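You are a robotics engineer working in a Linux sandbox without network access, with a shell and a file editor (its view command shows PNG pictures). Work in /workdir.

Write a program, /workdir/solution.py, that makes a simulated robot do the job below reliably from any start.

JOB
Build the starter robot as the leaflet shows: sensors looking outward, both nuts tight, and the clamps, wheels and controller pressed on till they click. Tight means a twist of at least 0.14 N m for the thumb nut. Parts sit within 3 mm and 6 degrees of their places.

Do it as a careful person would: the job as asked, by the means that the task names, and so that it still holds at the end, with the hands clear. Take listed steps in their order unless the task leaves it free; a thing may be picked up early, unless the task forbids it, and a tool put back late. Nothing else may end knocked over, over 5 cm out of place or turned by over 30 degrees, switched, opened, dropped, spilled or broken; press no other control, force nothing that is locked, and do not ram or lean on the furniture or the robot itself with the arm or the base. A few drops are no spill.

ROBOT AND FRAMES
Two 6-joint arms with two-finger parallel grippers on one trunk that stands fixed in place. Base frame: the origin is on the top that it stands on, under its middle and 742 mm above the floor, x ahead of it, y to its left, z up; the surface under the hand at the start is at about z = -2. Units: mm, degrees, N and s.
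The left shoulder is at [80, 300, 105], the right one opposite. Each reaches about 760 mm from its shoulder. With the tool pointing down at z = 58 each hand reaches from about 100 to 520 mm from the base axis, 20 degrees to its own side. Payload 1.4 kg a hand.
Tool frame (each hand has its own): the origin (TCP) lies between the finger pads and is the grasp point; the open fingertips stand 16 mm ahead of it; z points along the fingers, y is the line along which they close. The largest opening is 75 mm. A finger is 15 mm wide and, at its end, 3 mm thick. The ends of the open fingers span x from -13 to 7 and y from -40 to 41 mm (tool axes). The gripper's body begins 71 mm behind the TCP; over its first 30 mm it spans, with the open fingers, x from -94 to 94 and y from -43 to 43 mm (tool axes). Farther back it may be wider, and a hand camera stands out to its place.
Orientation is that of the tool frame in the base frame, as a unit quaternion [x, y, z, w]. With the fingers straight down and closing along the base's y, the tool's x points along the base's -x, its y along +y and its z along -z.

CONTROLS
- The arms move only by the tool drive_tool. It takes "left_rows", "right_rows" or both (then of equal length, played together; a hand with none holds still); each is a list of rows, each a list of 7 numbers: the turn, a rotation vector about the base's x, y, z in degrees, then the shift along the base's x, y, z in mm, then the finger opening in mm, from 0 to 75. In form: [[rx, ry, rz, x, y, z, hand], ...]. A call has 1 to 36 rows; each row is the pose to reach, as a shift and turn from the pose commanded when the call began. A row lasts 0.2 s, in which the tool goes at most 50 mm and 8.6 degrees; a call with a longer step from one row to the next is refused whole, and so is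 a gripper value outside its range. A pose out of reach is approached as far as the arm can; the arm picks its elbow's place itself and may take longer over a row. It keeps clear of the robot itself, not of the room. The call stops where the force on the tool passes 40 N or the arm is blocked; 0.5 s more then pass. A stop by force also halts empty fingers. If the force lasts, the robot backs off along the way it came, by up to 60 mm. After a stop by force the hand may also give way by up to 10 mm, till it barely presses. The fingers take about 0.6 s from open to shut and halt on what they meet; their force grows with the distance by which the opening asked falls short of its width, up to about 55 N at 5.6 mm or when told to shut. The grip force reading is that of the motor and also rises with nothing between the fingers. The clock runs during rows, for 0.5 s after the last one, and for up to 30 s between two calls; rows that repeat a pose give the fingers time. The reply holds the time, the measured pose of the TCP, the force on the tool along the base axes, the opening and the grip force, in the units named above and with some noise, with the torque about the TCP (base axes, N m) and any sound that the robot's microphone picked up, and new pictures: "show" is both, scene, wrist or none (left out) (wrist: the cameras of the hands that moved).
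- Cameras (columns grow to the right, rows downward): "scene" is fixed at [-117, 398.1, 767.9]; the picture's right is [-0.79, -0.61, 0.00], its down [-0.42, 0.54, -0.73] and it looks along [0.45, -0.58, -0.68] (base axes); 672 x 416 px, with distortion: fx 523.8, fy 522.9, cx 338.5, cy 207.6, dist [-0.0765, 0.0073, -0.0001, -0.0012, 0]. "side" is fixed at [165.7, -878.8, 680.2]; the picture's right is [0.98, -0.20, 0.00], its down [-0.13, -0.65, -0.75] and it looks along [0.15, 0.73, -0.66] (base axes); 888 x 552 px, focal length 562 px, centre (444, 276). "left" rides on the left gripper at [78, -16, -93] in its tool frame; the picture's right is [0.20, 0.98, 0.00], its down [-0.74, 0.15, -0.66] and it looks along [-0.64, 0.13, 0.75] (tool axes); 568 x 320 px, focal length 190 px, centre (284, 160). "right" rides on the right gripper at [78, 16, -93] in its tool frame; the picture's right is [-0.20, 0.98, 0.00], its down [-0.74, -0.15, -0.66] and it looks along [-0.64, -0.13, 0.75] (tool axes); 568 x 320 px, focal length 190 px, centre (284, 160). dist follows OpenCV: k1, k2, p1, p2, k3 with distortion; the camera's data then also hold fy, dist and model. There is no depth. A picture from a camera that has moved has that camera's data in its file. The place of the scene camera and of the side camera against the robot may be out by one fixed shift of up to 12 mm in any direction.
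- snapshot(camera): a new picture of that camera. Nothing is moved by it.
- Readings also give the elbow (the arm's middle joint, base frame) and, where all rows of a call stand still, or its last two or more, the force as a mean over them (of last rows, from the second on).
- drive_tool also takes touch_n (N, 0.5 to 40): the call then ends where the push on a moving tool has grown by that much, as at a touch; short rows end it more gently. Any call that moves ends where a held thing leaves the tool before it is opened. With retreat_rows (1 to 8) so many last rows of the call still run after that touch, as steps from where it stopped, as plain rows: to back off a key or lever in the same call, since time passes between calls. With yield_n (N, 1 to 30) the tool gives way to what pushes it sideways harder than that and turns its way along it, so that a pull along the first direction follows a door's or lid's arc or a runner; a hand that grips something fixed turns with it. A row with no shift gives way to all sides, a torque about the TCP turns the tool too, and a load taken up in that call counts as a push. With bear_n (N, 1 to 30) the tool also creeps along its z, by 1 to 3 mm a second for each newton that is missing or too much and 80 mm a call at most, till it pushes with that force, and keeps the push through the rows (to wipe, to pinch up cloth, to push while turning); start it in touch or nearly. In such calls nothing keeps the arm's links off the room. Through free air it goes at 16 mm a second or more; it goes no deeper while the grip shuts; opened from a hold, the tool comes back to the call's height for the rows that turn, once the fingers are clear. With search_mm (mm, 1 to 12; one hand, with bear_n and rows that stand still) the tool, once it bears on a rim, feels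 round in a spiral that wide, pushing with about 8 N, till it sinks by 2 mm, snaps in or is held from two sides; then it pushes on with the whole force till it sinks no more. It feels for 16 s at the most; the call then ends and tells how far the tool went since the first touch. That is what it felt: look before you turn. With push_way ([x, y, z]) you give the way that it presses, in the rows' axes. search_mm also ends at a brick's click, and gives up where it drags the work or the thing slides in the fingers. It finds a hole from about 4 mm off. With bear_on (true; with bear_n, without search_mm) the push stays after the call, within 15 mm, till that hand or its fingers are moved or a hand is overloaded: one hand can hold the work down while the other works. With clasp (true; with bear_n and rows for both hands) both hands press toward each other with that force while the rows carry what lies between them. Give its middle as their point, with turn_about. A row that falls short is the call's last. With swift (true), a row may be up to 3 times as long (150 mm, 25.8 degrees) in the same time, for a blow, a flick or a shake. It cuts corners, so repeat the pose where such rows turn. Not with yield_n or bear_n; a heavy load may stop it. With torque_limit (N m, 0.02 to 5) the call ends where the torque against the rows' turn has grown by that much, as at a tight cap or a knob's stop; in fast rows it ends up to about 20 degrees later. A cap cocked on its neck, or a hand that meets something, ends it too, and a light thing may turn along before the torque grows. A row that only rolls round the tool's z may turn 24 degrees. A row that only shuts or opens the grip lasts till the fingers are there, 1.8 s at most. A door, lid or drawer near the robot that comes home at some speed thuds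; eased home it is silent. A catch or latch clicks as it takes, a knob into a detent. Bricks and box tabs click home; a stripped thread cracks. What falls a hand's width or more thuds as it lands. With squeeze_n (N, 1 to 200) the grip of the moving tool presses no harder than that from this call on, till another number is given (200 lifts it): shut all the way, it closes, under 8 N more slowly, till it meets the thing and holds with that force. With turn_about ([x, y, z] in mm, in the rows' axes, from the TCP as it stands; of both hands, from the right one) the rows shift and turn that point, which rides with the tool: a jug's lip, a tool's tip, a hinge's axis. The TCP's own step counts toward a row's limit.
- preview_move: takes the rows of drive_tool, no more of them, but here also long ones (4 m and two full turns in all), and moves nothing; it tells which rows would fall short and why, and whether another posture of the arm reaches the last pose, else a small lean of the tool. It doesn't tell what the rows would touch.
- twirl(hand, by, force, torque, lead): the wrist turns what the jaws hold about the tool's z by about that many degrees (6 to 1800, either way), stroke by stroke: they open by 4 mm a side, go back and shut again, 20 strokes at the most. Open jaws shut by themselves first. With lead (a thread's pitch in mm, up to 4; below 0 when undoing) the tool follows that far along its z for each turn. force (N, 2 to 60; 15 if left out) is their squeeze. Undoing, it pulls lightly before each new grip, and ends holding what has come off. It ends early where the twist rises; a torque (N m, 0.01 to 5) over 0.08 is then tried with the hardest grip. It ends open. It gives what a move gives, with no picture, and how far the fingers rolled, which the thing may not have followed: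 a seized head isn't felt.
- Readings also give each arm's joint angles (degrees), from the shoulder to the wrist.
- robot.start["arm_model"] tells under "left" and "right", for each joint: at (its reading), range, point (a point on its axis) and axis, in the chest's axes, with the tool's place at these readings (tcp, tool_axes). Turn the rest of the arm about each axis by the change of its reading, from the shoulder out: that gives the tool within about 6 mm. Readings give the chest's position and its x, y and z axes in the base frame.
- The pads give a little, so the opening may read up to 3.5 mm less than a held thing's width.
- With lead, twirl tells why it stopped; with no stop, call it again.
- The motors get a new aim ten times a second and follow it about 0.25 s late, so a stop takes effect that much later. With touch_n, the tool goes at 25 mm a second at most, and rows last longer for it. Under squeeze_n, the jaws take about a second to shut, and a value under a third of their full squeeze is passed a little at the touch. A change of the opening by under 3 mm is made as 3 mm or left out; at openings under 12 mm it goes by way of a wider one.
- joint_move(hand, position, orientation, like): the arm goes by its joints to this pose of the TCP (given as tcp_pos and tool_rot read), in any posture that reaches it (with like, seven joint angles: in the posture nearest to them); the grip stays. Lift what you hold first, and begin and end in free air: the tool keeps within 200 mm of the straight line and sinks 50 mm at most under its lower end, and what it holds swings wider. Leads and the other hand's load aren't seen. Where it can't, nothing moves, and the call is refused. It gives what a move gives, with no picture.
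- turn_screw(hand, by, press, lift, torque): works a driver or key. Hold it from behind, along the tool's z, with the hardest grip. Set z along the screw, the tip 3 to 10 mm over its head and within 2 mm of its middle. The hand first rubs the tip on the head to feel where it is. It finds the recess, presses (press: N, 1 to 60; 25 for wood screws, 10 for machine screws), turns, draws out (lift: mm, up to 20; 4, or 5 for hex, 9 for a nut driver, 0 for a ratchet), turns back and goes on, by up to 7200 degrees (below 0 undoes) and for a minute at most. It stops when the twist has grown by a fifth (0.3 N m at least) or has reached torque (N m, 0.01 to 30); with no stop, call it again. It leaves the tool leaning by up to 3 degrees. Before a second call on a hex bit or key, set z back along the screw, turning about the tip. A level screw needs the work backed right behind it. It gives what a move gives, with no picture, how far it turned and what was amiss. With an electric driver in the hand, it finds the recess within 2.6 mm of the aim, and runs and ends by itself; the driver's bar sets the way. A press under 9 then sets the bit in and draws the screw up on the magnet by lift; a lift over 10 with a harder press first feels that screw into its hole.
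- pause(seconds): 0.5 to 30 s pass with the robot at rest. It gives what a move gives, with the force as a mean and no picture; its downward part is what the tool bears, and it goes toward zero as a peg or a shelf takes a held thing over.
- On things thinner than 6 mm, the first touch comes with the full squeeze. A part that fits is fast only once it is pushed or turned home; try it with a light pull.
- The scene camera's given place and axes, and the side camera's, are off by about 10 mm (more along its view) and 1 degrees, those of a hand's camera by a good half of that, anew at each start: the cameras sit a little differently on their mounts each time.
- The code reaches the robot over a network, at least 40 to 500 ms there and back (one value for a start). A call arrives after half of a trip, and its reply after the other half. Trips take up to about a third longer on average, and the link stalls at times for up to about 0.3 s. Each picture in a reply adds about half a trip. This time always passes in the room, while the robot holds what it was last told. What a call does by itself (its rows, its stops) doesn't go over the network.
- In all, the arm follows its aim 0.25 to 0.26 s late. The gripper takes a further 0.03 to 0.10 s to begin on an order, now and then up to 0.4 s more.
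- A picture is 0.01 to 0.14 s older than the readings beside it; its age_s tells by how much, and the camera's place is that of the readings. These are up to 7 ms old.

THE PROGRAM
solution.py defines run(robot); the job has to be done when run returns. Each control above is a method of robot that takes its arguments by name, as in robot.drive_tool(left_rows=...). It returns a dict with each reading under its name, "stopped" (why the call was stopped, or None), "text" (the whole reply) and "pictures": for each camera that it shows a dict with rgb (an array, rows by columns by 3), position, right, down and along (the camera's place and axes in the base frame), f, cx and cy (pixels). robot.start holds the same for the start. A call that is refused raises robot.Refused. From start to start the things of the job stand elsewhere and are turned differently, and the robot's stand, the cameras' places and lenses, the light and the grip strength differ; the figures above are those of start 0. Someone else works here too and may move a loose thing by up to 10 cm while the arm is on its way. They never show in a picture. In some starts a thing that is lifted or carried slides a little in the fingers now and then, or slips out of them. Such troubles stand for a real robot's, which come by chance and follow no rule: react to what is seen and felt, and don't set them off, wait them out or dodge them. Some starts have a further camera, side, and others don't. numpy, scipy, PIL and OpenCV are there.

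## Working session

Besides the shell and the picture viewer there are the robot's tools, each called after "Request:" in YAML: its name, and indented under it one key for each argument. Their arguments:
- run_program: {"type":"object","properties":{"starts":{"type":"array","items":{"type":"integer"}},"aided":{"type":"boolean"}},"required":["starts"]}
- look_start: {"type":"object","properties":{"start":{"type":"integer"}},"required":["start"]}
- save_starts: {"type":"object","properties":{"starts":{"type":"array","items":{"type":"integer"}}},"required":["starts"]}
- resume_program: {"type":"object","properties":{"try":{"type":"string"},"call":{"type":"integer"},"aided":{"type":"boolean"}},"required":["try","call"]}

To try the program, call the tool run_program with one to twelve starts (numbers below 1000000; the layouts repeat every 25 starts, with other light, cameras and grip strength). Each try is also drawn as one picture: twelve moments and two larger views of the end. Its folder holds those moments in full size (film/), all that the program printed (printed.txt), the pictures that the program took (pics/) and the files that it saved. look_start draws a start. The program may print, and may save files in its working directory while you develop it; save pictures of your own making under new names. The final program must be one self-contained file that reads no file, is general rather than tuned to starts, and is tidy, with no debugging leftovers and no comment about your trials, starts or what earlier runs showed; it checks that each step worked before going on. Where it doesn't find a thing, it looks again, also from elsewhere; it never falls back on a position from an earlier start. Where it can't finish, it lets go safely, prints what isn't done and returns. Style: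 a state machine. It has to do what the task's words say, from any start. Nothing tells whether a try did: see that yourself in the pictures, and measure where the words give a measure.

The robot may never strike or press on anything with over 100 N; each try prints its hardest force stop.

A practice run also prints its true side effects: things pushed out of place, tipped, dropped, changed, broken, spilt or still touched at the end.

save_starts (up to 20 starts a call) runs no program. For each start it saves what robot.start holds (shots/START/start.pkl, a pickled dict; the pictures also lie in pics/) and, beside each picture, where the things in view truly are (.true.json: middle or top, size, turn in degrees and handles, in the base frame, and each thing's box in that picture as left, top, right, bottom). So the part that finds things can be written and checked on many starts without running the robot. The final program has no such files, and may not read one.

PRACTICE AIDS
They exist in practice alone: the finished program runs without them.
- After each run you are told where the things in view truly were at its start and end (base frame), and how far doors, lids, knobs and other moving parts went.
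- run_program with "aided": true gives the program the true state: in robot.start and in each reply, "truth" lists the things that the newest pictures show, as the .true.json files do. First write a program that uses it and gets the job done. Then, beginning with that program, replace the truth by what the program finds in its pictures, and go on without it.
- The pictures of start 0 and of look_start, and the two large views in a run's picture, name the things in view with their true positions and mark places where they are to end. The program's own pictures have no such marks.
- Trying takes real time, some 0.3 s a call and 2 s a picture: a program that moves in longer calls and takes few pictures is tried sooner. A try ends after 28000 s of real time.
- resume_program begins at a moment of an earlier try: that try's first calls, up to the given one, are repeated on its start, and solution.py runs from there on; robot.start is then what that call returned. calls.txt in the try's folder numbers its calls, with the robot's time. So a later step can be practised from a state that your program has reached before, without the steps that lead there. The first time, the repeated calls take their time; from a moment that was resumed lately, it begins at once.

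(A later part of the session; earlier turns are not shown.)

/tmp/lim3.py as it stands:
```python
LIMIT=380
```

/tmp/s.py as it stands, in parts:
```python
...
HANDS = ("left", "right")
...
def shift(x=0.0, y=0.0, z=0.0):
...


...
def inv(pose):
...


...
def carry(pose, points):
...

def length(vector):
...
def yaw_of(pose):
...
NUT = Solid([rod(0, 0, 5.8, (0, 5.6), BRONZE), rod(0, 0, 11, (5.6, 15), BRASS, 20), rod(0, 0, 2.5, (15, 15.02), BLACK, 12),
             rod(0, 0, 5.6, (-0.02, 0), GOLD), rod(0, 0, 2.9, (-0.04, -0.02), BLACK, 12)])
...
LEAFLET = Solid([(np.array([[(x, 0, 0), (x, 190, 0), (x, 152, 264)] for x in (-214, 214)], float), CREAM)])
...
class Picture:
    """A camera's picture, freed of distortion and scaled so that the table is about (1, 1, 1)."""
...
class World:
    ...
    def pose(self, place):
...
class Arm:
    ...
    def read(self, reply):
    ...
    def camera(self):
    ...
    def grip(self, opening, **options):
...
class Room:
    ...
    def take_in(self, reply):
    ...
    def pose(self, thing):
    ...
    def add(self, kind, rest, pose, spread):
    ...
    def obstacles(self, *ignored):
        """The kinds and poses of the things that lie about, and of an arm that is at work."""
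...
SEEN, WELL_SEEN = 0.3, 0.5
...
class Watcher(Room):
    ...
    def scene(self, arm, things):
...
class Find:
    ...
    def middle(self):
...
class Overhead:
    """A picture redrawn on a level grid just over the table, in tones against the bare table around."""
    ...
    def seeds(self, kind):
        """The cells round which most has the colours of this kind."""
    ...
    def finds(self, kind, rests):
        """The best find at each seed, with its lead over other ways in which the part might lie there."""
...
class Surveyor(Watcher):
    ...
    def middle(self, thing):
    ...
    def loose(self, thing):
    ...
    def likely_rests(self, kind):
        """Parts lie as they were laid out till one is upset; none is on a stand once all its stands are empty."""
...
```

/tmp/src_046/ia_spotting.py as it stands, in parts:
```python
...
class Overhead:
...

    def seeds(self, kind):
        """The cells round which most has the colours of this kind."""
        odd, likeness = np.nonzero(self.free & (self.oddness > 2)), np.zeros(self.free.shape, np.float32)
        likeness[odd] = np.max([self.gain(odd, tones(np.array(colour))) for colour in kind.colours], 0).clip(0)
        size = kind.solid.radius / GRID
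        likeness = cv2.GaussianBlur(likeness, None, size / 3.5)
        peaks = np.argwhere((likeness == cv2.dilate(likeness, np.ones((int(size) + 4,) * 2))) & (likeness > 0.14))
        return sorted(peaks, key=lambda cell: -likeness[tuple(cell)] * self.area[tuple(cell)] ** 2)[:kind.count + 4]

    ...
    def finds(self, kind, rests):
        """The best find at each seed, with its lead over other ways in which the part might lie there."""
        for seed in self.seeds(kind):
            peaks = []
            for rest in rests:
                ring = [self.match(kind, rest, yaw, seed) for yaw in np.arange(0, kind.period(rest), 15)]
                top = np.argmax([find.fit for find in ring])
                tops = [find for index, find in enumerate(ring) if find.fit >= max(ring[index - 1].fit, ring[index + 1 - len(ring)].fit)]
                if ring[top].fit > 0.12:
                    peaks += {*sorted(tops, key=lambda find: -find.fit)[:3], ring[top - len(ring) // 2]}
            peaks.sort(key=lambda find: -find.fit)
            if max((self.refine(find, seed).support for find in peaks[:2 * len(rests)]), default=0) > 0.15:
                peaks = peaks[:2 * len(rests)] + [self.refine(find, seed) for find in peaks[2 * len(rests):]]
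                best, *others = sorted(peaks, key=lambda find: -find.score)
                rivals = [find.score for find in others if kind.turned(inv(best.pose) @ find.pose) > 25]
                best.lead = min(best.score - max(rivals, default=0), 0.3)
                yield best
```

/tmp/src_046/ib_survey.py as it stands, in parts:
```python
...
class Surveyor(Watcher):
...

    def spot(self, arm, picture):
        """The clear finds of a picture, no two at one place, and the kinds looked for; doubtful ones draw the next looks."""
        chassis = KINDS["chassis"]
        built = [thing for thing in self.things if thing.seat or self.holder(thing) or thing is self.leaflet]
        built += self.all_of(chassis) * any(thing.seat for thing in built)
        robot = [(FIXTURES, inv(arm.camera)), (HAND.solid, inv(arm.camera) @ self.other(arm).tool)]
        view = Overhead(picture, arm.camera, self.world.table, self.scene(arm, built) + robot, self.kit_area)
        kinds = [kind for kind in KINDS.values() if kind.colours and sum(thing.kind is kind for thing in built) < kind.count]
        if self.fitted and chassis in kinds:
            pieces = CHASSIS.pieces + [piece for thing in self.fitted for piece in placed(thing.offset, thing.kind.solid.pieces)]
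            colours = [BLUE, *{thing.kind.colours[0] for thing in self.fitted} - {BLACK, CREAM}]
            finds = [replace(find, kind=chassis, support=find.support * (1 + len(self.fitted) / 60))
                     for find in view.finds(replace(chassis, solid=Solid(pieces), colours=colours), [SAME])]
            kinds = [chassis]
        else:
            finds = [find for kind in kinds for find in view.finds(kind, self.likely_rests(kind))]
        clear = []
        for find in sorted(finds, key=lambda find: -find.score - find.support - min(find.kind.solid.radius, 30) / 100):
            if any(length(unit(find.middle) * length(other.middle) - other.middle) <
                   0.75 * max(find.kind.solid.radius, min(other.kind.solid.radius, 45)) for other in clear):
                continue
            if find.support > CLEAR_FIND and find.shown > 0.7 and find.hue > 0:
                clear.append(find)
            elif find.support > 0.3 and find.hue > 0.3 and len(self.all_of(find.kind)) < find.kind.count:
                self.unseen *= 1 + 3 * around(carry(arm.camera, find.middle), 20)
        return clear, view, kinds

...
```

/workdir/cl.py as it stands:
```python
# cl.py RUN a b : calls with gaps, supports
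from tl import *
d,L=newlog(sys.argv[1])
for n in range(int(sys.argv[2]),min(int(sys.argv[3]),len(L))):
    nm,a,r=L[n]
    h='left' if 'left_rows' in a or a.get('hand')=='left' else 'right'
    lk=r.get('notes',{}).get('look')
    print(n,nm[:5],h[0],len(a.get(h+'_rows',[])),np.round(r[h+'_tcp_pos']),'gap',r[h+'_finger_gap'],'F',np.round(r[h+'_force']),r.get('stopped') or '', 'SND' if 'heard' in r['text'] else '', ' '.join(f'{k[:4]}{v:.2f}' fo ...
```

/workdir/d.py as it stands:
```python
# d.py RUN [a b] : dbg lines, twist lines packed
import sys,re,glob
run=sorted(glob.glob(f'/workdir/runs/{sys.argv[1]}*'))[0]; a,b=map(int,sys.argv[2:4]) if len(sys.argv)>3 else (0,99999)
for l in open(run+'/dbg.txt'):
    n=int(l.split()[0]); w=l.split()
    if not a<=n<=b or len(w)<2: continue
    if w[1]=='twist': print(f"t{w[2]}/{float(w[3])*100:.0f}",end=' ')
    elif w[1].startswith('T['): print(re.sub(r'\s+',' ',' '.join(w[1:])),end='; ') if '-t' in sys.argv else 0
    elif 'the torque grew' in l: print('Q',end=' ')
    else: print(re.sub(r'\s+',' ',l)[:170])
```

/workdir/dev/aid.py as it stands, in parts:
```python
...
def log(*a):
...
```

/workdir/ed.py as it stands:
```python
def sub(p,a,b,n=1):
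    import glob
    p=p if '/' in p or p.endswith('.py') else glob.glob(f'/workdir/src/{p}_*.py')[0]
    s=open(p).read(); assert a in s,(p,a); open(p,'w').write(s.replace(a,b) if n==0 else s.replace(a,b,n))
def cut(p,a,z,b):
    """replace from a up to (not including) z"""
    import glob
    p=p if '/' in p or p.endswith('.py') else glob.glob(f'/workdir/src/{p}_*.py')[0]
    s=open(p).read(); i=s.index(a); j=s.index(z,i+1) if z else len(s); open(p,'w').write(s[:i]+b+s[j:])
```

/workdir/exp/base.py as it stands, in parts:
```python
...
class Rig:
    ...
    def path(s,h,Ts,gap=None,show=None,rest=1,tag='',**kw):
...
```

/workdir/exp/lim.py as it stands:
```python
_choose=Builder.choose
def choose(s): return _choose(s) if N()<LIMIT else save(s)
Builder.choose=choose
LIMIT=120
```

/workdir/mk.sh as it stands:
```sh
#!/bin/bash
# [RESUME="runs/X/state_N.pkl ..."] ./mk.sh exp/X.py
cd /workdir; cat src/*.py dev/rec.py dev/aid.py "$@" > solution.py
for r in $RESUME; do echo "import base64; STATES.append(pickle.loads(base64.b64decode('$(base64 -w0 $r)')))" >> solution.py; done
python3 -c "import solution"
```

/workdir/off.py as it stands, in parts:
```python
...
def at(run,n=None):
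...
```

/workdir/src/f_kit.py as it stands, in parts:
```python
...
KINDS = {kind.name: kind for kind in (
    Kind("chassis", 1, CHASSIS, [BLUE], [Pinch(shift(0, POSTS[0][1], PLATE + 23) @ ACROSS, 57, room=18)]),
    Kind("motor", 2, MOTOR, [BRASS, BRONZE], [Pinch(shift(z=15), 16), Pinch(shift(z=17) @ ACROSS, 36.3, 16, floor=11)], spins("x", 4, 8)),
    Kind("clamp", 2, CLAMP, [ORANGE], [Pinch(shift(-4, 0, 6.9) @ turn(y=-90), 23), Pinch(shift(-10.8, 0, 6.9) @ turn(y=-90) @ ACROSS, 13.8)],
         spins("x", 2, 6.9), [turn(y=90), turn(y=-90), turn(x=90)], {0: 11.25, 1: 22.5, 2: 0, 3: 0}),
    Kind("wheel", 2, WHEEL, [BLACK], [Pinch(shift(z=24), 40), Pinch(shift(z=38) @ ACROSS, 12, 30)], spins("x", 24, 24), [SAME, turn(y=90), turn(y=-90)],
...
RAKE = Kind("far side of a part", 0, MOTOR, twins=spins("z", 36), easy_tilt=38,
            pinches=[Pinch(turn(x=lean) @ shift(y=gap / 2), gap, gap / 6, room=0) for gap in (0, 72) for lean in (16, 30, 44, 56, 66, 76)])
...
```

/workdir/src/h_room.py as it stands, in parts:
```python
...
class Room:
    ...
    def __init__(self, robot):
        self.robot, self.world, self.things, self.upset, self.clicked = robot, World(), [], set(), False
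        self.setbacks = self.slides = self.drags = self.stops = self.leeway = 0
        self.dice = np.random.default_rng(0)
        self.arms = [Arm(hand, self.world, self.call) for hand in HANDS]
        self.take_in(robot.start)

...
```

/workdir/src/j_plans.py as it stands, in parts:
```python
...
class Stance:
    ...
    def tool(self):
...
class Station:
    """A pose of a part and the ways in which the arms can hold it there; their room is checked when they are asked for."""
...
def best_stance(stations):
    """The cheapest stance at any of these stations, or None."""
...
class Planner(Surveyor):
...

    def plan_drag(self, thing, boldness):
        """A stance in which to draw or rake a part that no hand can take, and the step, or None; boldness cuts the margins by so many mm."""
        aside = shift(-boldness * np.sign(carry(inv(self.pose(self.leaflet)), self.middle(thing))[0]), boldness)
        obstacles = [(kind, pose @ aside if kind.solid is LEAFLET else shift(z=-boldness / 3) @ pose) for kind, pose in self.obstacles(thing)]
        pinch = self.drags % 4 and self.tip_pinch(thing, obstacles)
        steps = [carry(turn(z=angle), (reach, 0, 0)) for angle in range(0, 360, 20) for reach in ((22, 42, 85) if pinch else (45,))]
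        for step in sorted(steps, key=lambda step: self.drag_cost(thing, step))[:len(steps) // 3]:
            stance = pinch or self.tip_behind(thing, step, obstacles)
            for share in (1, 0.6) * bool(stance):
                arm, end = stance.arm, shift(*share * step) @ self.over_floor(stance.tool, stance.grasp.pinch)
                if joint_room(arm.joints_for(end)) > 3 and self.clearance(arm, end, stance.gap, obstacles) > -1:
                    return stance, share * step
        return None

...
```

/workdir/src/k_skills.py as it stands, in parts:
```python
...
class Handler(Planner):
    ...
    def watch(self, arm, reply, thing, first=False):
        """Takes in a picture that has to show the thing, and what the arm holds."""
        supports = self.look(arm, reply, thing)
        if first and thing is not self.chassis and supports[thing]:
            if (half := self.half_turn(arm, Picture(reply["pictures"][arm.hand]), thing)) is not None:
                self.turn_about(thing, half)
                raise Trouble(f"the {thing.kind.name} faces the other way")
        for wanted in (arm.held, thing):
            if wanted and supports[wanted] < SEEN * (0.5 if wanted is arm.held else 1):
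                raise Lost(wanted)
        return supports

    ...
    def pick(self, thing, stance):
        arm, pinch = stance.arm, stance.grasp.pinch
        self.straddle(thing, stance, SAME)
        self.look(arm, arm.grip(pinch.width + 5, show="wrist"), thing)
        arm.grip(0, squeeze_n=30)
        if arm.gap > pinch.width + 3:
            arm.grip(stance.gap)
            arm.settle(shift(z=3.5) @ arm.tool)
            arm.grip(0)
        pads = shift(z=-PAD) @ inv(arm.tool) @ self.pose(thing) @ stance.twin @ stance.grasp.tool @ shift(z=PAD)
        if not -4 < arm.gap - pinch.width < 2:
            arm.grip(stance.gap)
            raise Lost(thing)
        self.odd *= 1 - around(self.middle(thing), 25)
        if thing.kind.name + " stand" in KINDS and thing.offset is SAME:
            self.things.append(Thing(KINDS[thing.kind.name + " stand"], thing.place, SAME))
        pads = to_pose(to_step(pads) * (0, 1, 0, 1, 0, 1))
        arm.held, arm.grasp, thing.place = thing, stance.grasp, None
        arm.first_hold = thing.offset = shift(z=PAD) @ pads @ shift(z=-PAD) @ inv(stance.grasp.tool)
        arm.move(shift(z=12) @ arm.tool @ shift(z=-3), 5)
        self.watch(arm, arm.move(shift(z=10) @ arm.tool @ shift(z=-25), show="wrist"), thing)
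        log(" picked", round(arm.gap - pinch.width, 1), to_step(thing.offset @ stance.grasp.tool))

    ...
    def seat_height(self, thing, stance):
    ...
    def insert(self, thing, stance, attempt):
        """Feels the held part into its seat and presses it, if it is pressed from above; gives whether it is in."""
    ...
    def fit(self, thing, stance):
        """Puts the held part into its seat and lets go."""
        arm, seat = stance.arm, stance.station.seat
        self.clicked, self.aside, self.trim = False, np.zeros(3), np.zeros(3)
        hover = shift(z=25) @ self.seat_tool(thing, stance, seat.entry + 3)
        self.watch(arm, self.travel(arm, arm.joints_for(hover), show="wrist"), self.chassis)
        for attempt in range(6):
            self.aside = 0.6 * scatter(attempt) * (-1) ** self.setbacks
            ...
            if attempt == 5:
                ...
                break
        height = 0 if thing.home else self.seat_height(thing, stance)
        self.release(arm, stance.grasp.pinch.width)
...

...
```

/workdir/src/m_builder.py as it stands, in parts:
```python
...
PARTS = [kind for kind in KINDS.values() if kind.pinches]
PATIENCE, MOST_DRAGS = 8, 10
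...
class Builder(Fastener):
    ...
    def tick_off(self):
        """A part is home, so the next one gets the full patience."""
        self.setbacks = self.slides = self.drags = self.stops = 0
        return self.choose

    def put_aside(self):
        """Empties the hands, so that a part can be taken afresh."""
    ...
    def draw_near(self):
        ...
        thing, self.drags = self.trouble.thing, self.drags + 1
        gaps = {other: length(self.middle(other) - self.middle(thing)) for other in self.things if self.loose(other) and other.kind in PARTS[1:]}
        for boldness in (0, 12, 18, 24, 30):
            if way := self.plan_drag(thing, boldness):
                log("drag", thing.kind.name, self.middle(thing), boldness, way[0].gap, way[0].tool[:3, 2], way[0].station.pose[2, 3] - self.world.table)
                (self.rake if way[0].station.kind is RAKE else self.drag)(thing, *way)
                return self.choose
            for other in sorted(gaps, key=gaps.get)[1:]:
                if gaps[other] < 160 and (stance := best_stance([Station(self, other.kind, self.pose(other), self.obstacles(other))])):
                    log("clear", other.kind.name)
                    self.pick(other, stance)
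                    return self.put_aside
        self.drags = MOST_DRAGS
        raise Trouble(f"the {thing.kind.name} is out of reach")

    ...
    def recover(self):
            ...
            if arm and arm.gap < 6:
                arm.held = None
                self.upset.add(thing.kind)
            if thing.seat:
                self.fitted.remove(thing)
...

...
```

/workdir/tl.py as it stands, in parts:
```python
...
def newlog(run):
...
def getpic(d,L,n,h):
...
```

```bash
cd /workdir && python3 - <<'EOF'
import sys; sys.path.insert(0,'/workdir')
from ed import *
cut('j','    def plan_drag(self, thing, boldness):','        pinch = self.drags % 4','''    def bold_obstacles(self, thing, boldness):
        """The things round a part, with the margin kept from the leaflet cut by so many mm, and that from the others by less."""
        aside = shift(-boldness * np.sign(carry(inv(self.pose(self.leaflet)), self.middle(thing))[0]), boldness)
        return [(kind, pose @ aside if kind.solid is LEAFLET else shift(z=-boldness / 3) @ pose) for kind, pose in self.obstacles(thing)]

    def plan_drag(self, thing, obstacles):
        """A stance in which to draw or rake a part that no hand can take, and the step, or None."""
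''')
cut('m','        gaps = {other:','        self.drags = MOST_DRAGS','''        gaps = {other: length(self.middle(other) - self.middle(thing)) for other in self.things if self.loose(other) and other.kind in PARTS[1:]}
        neighbours = [other for other in sorted(gaps, key=gaps.get) if 0 < gaps[other] < 160]
        for boldness in (0, 12, 18, 24, 30):
            if way := self.plan_drag(thing, self.bold_obstacles(thing, boldness)):
                log("drag", thing.kind.name, self.middle(thing), boldness, way[0].gap, way[0].tool[:3, 2], round(way[0].station.pose[2, 3] - self.world.table))
                (self.rake if way[0].station.kind is RAKE else self.drag)(thing, *way)
                return self.choose
            for other in neighbours:
                if stance := best_stance([Station(self, other.kind, self.pose(other), self.bold_obstacles(other, boldness / 2))]):
                    log("clear", other.kind.name)
                    self.pick(other, stance)
                    return self.put_aside
''')
EOF
./mk.sh exp/far.py exp/lim.py /tmp/lim3.py && echo built; python3 d.py 046_start32 | grep -n "fitted spacer" | head -12; python3 d.py 046_start33 | grep -A28 "DROPPING nut" | cut -c1-130
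```

```text
built
183:544 fitted spacer True -1.1 0.48 T[405, 53, 16]-180/0 [ 0 -1 -1]/0 
218:604 fitted spacer True 1.1 0.6 T[409, 51, 16]-178/0 [ 1 -1 -1]/0 
229:629 fitted spacer False 16.3 0.27 T[408, 52, 16]-179/0 [ 0 0 -1]/0 
231:640 fitted spacer False 16.3 0.18 T[406, 52, 16]-179/0 [ 0 1 -1]/0 
240:675 fitted spacer False 23.4 0.52 T[405, 52, 16]-179/0 [ 0 0 -1]/0 
242:690 fitted spacer False 23.4 0.5 T[405, 51, 16]-178/0 [ 0 -1 -1]/0 
253:716 fitted spacer False 24.2 0.47 T[404, 51, 16]-178/0 [ 0 -1 -1]/0 
255:726 fitted spacer False 24.9 0.49 T[404, 51, 16]-178/0 [ 0 -1 -1]/0 
266:764 fitted spacer False 23.7 0.56 T[403, 51, 16]-178/0 [ 0 -1 -1]/0 
268:777 fitted spacer False 25.9 0.5 T[402, 51, 16]-178/0 [-1 0 -1]/0 
331:971 fitted spacer False 22.5 0.59 T[332, 46, 16]179/0 [-1 0 -1]/0 
333:982 fitted spacer False 23.0 0.54 T[332, 46, 16]179/0 [ 0 -1 -1]/0 
775 DROPPING nut 
777 TROUBLE Lost('the nut is not where it was') [('deliver', 2755), ('grip', 939), ('play', 903), ('send', 894)] 
779 plan nut 1 left [383.5 215.8] [318.7 106.9] [0, 0] 
790 picked -1.6 [-0. 0. 0. 0.1 0.3 1.1] 
791 > stopped in row 8 (left hand): the held thing left the tool; the commanded pose is now the measured one 
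791 TROUBLE Lost('the nut is not where it was') [('deliver', 2756), ('deliver', 2533), ('fit', 2286), ('travel', 1118)] 
836 TROUBLE Trouble('no nut was found') [('seek_part', 2524)] 
878 TROUBLE Trouble('no nut was found') [('seek_part', 2524)] 
923 TROUBLE Trouble('no nut was found') [('seek_part', 2524)] 
970 plan nut 58 left [350.8 128.8] [385. 217.5] [0, 0] 
979 picked -0.2 [ 0. -0.4 0. -0.8 0. -0.1] 
980 > stopped in row 19 (left hand): the held thing left the tool; the commanded pose is now the measured one 
980 TROUBLE Lost('the nut is not where it was') [('deliver', 2756), ('deliver', 2535), ('set_down', 2081), ('travel', 1118)] 
1028 TROUBLE Unhandy('no hand can take the nut') [('choose', 2745), ('choose', 2506), ('plan', 1983)] 
1030 TROUBLE Trouble('the nut faces the other way') [('draw_near', 2562), ('drag', 2131), ('straddle', 2020), ('watch', 2007)] 
1032 plan nut 13 left [333.5 164.5] [318.5 107.3] [0, 0] 
1033 TROUBLE Trouble('the nut faces the other way') [('take', 2528), ('pick', 2029), ('straddle', 2020), ('watch', 2007)] 
```

```bash
cd /workdir && python3 vp.py 2.2 50 046_start33:383,216:779-790:2 046_start33:351,129:970-978:2 046_start33:351,129:792-960:1 046_start33:333,164:1028-1034:3 046_start25:327,-47:938-948:1 046_start25:330,-48:958-968:1 && echo ok; python3 d.py 046_start32 | sed -n 219,230p | cut -c1-150
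```

```text
ok
604 plan spacer 7 right [ 343.7 -139.1] [381.1 43.9] [-11, -11] 
616 picked -1.0 [-0. 0.2 0. -0.1 0. 0.7] 
620 above [-0. 0. 0.1 0.2 -0. 32. ] T[409, 51, 16]-178/0 [ 0 -1 30]/0 
621 in [-0.1 0.2 0.3 -0.1 -0.1 28.1] [0.1 0. 0.3] T[409, 51, 16]-178/0 [ 0 -1 26]/0 
622 in [ 0.2 0.3 0.3 -0.4 -0.1 24.7] [0. 0.8 0.6] T[409, 51, 16]-178/0 [ 0 -1 24]/0 
623 in [ 0. 0.1 0.4 -0.1 0.3 18.7] [-2.2 -2.6 -2.1] T[408, 52, 16]-178/0 [ 0 0 18]/0 
624 in [-0.2 0.2 0.4 -0.3 0.2 16.6] [ 3. 3.6 -0.1] T[408, 52, 16]-178/0 [ 0 -1 16]/0 
625 in [-0.1 0.1 0.3 -0.4 -0.1 15.4] [-3.2 -3.4 -1.9] T[408, 52, 16]-179/0 [ 0 0 15]/0 
626 in [-0.2 0.1 0.4 -0.7 -0.2 15.2] [ 0.5 -0.1 0.3] T[408, 52, 16]-179/0 [ 0 0 15]/0 
628 release 10.0 -0.2 
629 fitted spacer False 16.3 0.27 T[408, 52, 16]-179/0 [ 0 0 -1]/0 
639 release 10.0 0.4 
```

View /tmp/m.png

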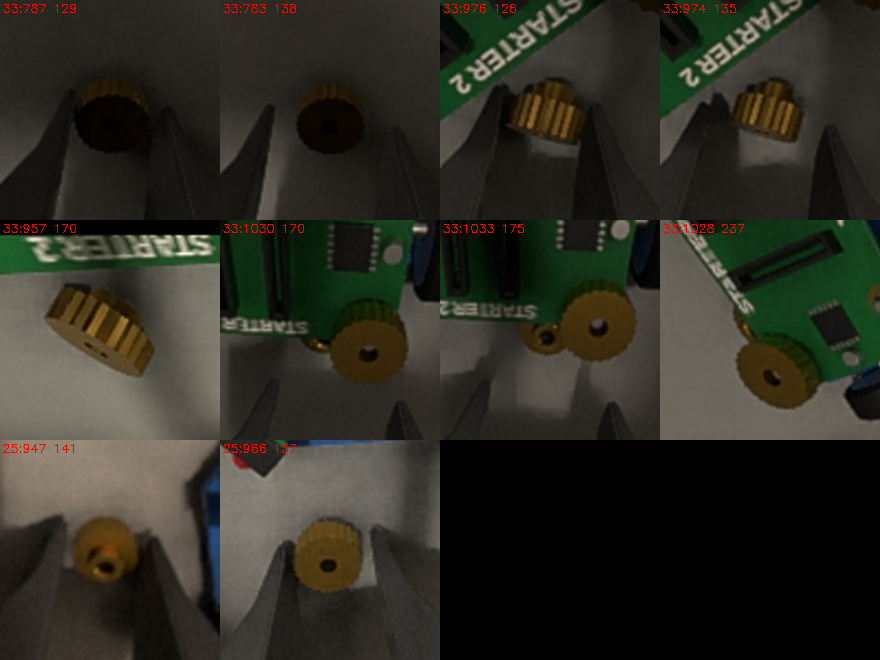

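```bash
cd /workdir && python3 - <<'EOF'
import glob,re
for f in sorted(glob.glob('runs/04[0-6]_*/dbg.txt')+glob.glob('runs/03[6-9]_*/dbg.txt')):
    L=open(f).read().split('\n')
    for i,l in enumerate(L):
        if 'left the tool' in l:
            kind=[re.findall(r'plan (\w+)',x) for x in L[:i] if ' plan ' in x][-1]
            nxt=[re.sub(r'\[.*','',x)[:44] for x in L[i+1:] if re.search('picked|TROUBLE|Stopped',x) and 'not where' not in x][:2]
            print(f[5:-8],l.split()[0],kind,nxt)
EOF
```

```text
036_start6 103 ['nut'] ['126  picked -1.3 ', '139 TROUBLE the two hands have no room at th']
044_start37 125 ['nut'] ["143 TROUBLE Unhandy('no hand can take the nu", '165  picked -1.5 ']
044_start4 97 ['sensor'] ['112  picked -0.7 ', '133  picked -1.0 ']
045_start10 1354 ['controller'] ['1383  picked 0.2 ', '1408  picked 0.0 ']
045_start12 999 ['deck'] ["1033 TROUBLE Trouble('no deck was found') ", "1053 TROUBLE Trouble('no deck was found') "]
045_start17 667 ['nut'] ['679  picked -1.1 ', "690 TROUBLE Awkward('the two hands have no r"]
046_start25 950 ['nut'] ['969  picked -1.3 ', '1399  picked -1.1 ']
046_start29 389 ['sensor'] ['392  picked -0.5 ', '424  picked -1.1 ']
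046_start33 791 ['nut'] ["836 TROUBLE Trouble('no nut was found') ", "878 TROUBLE Trouble('no nut was found') "]
046_start33 980 ['nut'] ["1028 TROUBLE Unhandy('no hand can take the n", "1030 TROUBLE Trouble('the nut faces the othe"]
046_start38 375 ['spacer'] ['388  picked -1.1 ', '421  picked -0.7 ']
```

```bash
cd /workdir && for a in "036_start6 98 104" "044_start37 121 126" "045_start17 663 668" "046_start33 787 792" "046_start29 385 390" "046_start38 371 376"; do echo $a; python3 cl.py $a | cut -c1-110; done; grep -h "plan nut" runs/04[0-6]_*/dbg.txt runs/03[6-9]_*/dbg.txt | wc -l; grep -h "picked" runs/04[0-6]_*/dbg.txt runs/03[6-9]_*/dbg.txt | wc -l
```

```text
036_start6 98 104
98 drive r 22 [ 377. -138.   58.] gap 20.4 F [3. 1. 4.]   
99 drive r 1 [ 377. -138.   57.] gap 34.3 F [-0.  1.  1.]   
100 drive r 27 [ 379. -130.   57.] gap 34.3 F [ 1. -0.  0.]   moto0.54 chas0.39 clam0.68
101 drive r 2 [ 376. -131.   60.] gap 34.3 F [ 1.  0. -0.]   
102 drive r 1 [ 375. -132.   60.] gap 20.7 F [-0. -1.  1.]   
103 drive r 22 [ 383. -147.   52.] gap 0.0 F [ 0.  1. -0.] stopped in row 14 (right hand): the held thing left
044_start37 121 126
121 drive r 1 [ 283. -397.   11.] gap 26.8 F [ 0. -1. -1.]   moto0.53 moto0.63 nut0.55
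122 drive r 1 [ 282. -398.   11.] gap 20.7 F [1. 0. 0.]   
123 drive r 3 [ 281. -397.   25.] gap 20.7 F [ 1.  0. -2.]   
124 drive r 3 [ 272. -408.   56.] gap 20.7 F [-0. -0. -1.]   moto0.61 moto0.61 nut0.49
125 drive r 26 [ 278. -405.   53.] gap 0.0 F [ 0.  0. -1.] stopped in row 6 (right hand): the held thing left 
045_start17 663 668
663 drive l 1 [493.  60.  18.] gap 27.4 F [ 1. -1.  0.]   nut0.69 chas0.42
664 drive l 1 [493.  60.  20.] gap 20.9 F [-4.  3.  0.]   
665 drive l 3 [494.  60.  35.] gap 20.9 F [-2.  1. -1.]   
666 drive l 3 [493.  61.  68.] gap 20.9 F [-3.  1. -1.]   nut0.52 chas0.35
667 drive l 13 [364.  31. 111.] gap 0.0 F [-0.  0.  1.] stopped in row 5 (left hand): the held thing left the 
046_start33 787 792
787 drive l 1 [392. 212.  12.] gap 26.9 F [ 0. -0.  0.]   chas0.47 cont0.53 nut0.47
788 drive l 1 [390. 212.  12.] gap 20.4 F [-0.  0. -1.]   
789 drive l 3 [389. 213.  24.] gap 20.4 F [ 1.  1. -2.]   
790 drive l 3 [391. 213.  59.] gap 20.4 F [-1.  0. -2.]   chas0.40 cont0.55 nut0.38
791 drive l 10 [333. 114.  92.] gap 0.0 F [-1.  1. -1.] stopped in row 8 (left hand): the held thing left the 
046_start29 385 390
385 drive l 3 [ 65. 105.  65.] gap 22.3 F [ 1. -1. -0.]   sens0.56
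386 drive l 4 [ 63. 104.  56.] gap 22.3 F [ 1. -0.  0.]   
387 drive l 4 [ 62. 105.  46.] gap 22.3 F [-0. -0.  0.]   sens0.58
388 drive l 4 [ 58. 105.  36.] gap 22.3 F [-1. -1.  0.]   
389 drive l 1 [ 58. 105.  36.] gap 11.0 F [0. 0. 2.] stopped in row 1 (left hand): the held thing left the too
046_start38 371 376
371 drive l 1 [242.  15.  33.] gap 26.3 F [ 0. -1.  0.]   
372 drive l 1 [242.  15.  33.] gap 17.4 F [-0.  0.  0.]   spac0.54 spac0.00 nut0.00 spac0.00
373 drive l 1 [242.  15.  34.] gap 11.3 F [ 0. -1. -0.]   
374 drive l 3 [242.  16.  47.] gap 11.3 F [-0.  0. -0.]   
375 drive l 3 [242.  17.  82.] gap 0.0 F [-1.  0. -0.] stopped in row 3 (left hand): the held thing left the t
91
1022
```

```bash
cd /workdir && cat > t_fd.py <<'EOF'
# t_fd.py kind RUN:x,y:a-b ... : what the detector finds of a kind near a point in the nearest pictures
from off import *
kind=KINDS[sys.argv[1]]; t_sv.KNOWN=[]; t_sv.run=''
for a in sys.argv[2:]:
    run,xy,rng=a.split(':'); lo,hi=map(int,rng.split('-')); w,L=at(run,hi); d,_=newlog(run); P=np.r_[eval(xy),w.world.table+8]; c=[]; w.upset.add(kind); res=[]
    for n in range(lo,min(hi,len(L)-1)+1):
        for h in L[n][2].get('pictures',{}):
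            if h in HANDS:
                w.take_in(L[n][2]); arm=w.arms[HANDS.index(h)]; q=carry(inv(arm.camera),P); px=q[:2]/q[2]*190+(284,160)
                if q[2]>20 and 30<px[0]<538 and 30<px[1]<290 and length(q)<300: c.append((length(q),n,h))
    for dist,n,h in sorted(c)[:7]:
        w.take_in(L[n][2]); arm=w.arms[HANDS.index(h)]; pic=Picture(getpic(d,L,n,h))
        built=[t for t in w.things if t.seat or t is w.leaflet or t is w.chassis]
        view=Overhead(pic,arm.camera,w.world.table,w.scene(arm,built),w.kit_area)
        f=[f for f in view.finds(kind,w.likely_rests(kind)) if length((carry(arm.camera,f.middle)-P)[:2])<25]
        sd=min([length((view.points[tuple(s)]-P)[:2]) for s in view.seeds(kind)],default=999)
        res.append(f"{n} d{dist:.0f} seed{sd:.0f} "+' '.join(f"r{[r is x.rest for r in kind.rests].index(True)} y{yaw_of(arm.camera@x.pose@inv(x.rest)):.0f} s{x.support:.2f} h{x.hue:.2f} v{x.shown:.1f}" for x in f))
    print(run,' | '.join(res))
EOF
time python3 t_fd.py controller 046_start25:179,119:1452-1560 046_start29:412,447:1119-1240 046_start47:305,-66:1141-1204
```

```text
046_start25 1454 d213 seed10 r2 y45 s0.32 h-0.45 v1.0 | 1554 d221 seed8 r2 y45 s0.30 h-0.23 v1.0 | 1517 d222 seed7 r2 y45 s0.32 h-0.24 v1.0 | 1538 d222 seed8 r2 y46 s0.29 h-0.20 v1.0 | 1506 d223 seed7 r2 y46 s0.35 h-0.11 v1.0 | 1475 d223 seed8 r2 y45 s0.34 h-0.20 v1.0 | 1488 d230 seed6 r2 y47 s0.30 h-0.17 v1.0
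046_start29 1124 d173 seed999  | 1119 d174 seed999  | 1165 d209 seed999  | 1164 d214 seed999  | 1120 d215 seed999  | 1136 d223 seed999  | 1127 d226 seed999 
046_start47 1188 d153 seed999  | 1199 d168 seed274  | 1187 d168 seed999  | 1162 d200 seed999  | 1198 d205 seed14 r2 y128 s0.41 h0.37 v1.0 | 1186 d205 seed13 r2 y128 s0.43 h0.29 v1.0 | 1184 d205 seed14 r2 y128 s0.39 h0.23 v1.0
real	0m13.130s
user	0m13.212s
sys	0m0.164s
```

```bash
cd /workdir && grep -n "BRASS\b.*=\|NAVY.*=" src/c_shapes.py | head -4; python3 - <<'EOF'
import sys; sys.path.insert(0,'/workdir')
from ed import *
p='src/ia_spotting.py'
sub(p,'''    def seeds(self, kind):
        """The cells round which most has the colours of this kind."""
''','''    def seeds(self, kind, upset):
        """The cells round which most has the colours that this kind shows from above, or any of its colours if it is upset."""
        colours = {colour for _, colour in kind.solid.pieces} if upset else kind.colours
''')
sub(p,"for colour in kind.colours], 0)","for colour in colours], 0)")
sub(p,"[:kind.count + 4]","[:kind.count + 4 + 3 * upset]")
sub(p,"self.seeds(kind):","self.seeds(kind, len(rests) > 1):")
EOF
sed -i 's/view.seeds(kind)/view.seeds(kind,True)/' t_fd.py; time python3 t_fd.py controller 046_start29:412,447:1119-1240 046_start47:305,-66:1141-1204;  python3 t_fd.py nut 046_start33:351,129:792-968
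```

```text
3:BLUE, NAVY, GREEN, JADE, RED = (0.28, 0.53, 1.02), (0.27, 0.3, 0.62), (0.2, 0.72, 0.36), (0.36, 0.84, 0.5), (1.1, 0.2, 0.24)
4:ORANGE, YELLOW, GOLD, BRASS, BRONZE = (1.25, 0.62, 0.22), (1.3, 1.05, 0.2), (1.6, 1.25, 0.6), (1.0, 0.74, 0.26), (0.62, 0.47, 0.17)
046_start29 1124 d173 seed6  | 1119 d174 seed7 r2 y135 s0.26 h0.73 v1.0 | 1165 d209 seed11  | 1164 d214 seed5  | 1120 d215 seed5  | 1136 d223 seed8 r2 y136 s0.37 h0.73 v1.0 | 1127 d226 seed9 r2 y135 s0.31 h0.18 v1.0
046_start47 1188 d153 seed8 r2 y128 s0.22 h0.23 v1.0 | 1199 d168 seed6 r2 y-53 s0.17 h0.47 v1.0 | 1187 d168 seed8 r3 y-53 s0.29 h0.58 v1.0 | 1162 d200 seed46  | 1198 d205 seed5 r3 y141 s0.19 h0.04 v1.0 r2 y127 s0.42 h0.37 v1.0 | 1186 d205 seed5 r2 y128 s0.43 h0.29 v1.0 | 1184 d205 seed3 r2 y-47 s0.21 h0.10 v1.0 r2 y128 s0.40 h0.23 v1.0
046_start33 957 d170 seed1 r2 y-80 s0.28 h0.65 v1.0 | 802 d202 seed4 r0 y-0 s0.33 h0.86 v1.0 | 938 d205 seed4 r2 y-161 s0.45 h0.91 v1.0 | 933 d205 seed4 r2 y-167 s0.34 h0.65 v1.0 | 861 d205 seed1 r2 y-100 s0.34 h0.62 v1.0 | 813 d206 seed3 r2 y80 s0.30 h0.73 v1.0 | 892 d208 seed3 r2 y-167 s0.30 h0.65 v1.0
real	0m23.566s
user	0m23.672s
sys	0m0.148s
```

```bash
cd /workdir && python3 - <<'EOF'
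import sys; sys.path.insert(0,'/workdir')
from ed import *
p='src/ib_survey.py'
sub(p,'''    def spot(self, arm, picture):''','''    def lenience(self, kind):
        """By what factor an upset part may look less like itself, the longer it gives trouble."""
        return 1 + 0.12 * min(self.setbacks, 4) * (kind in self.upset)

    def spot(self, arm, picture):''')
sub(p,'''            finds = [find for kind in kinds for find in view.finds(kind, self.likely_rests(kind))]
''','''            finds = [replace(find, support=find.support * self.lenience(kind), hue=find.hue + 2 * self.lenience(kind) - 2)
                     for kind in kinds for find in view.finds(kind, self.likely_rests(kind))]
''')
sub('k','supports[wanted] < SEEN * (0.5 if wanted is arm.held else 1):','supports[wanted] * (2 if wanted is arm.held else self.lenience(wanted.kind)) < SEEN:')
sub('k','height = 0 if thing.home else self.seat_height(thing, stance)','height = 0 if thing.home else min(self.seat_height(thing, stance), seat.snug + 3)')
sub('k','arm.grip(0, squeeze_n=30)','arm.grip(0, squeeze_n=45 if thing.kind.solid is NUT else 30)')
sub('h','self.setbacks = self.slides = self.drags = self.stops = self.leeway = 0','self.setbacks = self.slides = self.drags = self.stops = self.drops = self.leeway = 0')
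sub('m','''                arm.held = None
                self.upset.add(thing.kind)
''','''                arm.held, self.drops = None, self.drops + 1
                self.setbacks = min(self.setbacks, max(self.drops - 4, 0))
                self.upset.add(thing.kind)
''')
sub('m','''        self.setbacks = self.slides = self.drags = self.stops = 0
''','''        self.setbacks = self.slides = self.drags = self.stops = 0
        for arm in self.arms:
            arm.bumps = arm.bumps[-2:]
''')
EOF
grep -n "bumps" src/*.py | cut -c1-140; ./mk.sh exp/far.py exp/lim.py /tmp/lim3.py && echo built; python3 d.py 046_start31 295 345 | cut -c1-140
```

```text
src/g_arms.py:45:        self.mount, self.samples, self.bumps, self.busy = MOUNTS[hand], [], [], False
src/h_room.py:145:            bumps = [length(joint_frames(arm.hand, joints)[4][:3, 3] - bump) / 2 - 15 for bump in arm.bumps]
src/h_room.py:146:            return min([self.clearance(arm, self.world.tool(arm.hand, joints), gap, obstacles, arm.held), *bumps])
src/h_room.py:200:                arm.bumps.append(joint_frames(arm.hand, postures[min(misses.argmin() + 1, len(misses) - 1)])[4][:3, 3])
src/m_builder.py:96:            arm.bumps = arm.bumps[-2:]
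built
301 release 10.0 0.0 
303 plan wheel 15 right [ 112.7 -197.4] [185. -75.] [11, 11] 
304 TROUBLE Trouble('the wheel faces the other way') [('take', 2528), ('pick', 2029), ('straddle', 2020), ('watch', 2007)] 
306 plan wheel 6 right [ 112.8 -196.7] [ 383.3 -119.9] [0, 0] 
307 TROUBLE Trouble('the wheel faces the other way') [('take', 2528), ('pick', 2029), ('straddle', 2020), ('watch', 2007)] 
309 plan wheel 25 right [ 112.8 -196.2] [235. -25.] [22, 22] 
318 picked -0.9 [ 0. 0.3 0.1 -0.5 -0.3 0.6] 
323 set -0.9 
325 release 9.0 0.4 
327 looking after wheel 
329 plan wheel 9 right [236.9 -25. ] [ 383.4 -119.9] [11, 11] 
330 TROUBLE Trouble('the wheel faces the other way') [('take', 2528), ('pick', 2029), ('straddle', 2020), ('watch', 2007)] 
332 plan wheel 7 right [235.8 -25. ] [ 383.5 -119.9] [-11, -11] 
341 picked -0.9 [ 0. -0. 0.1 -1.1 -0.1 -0.4] 
```

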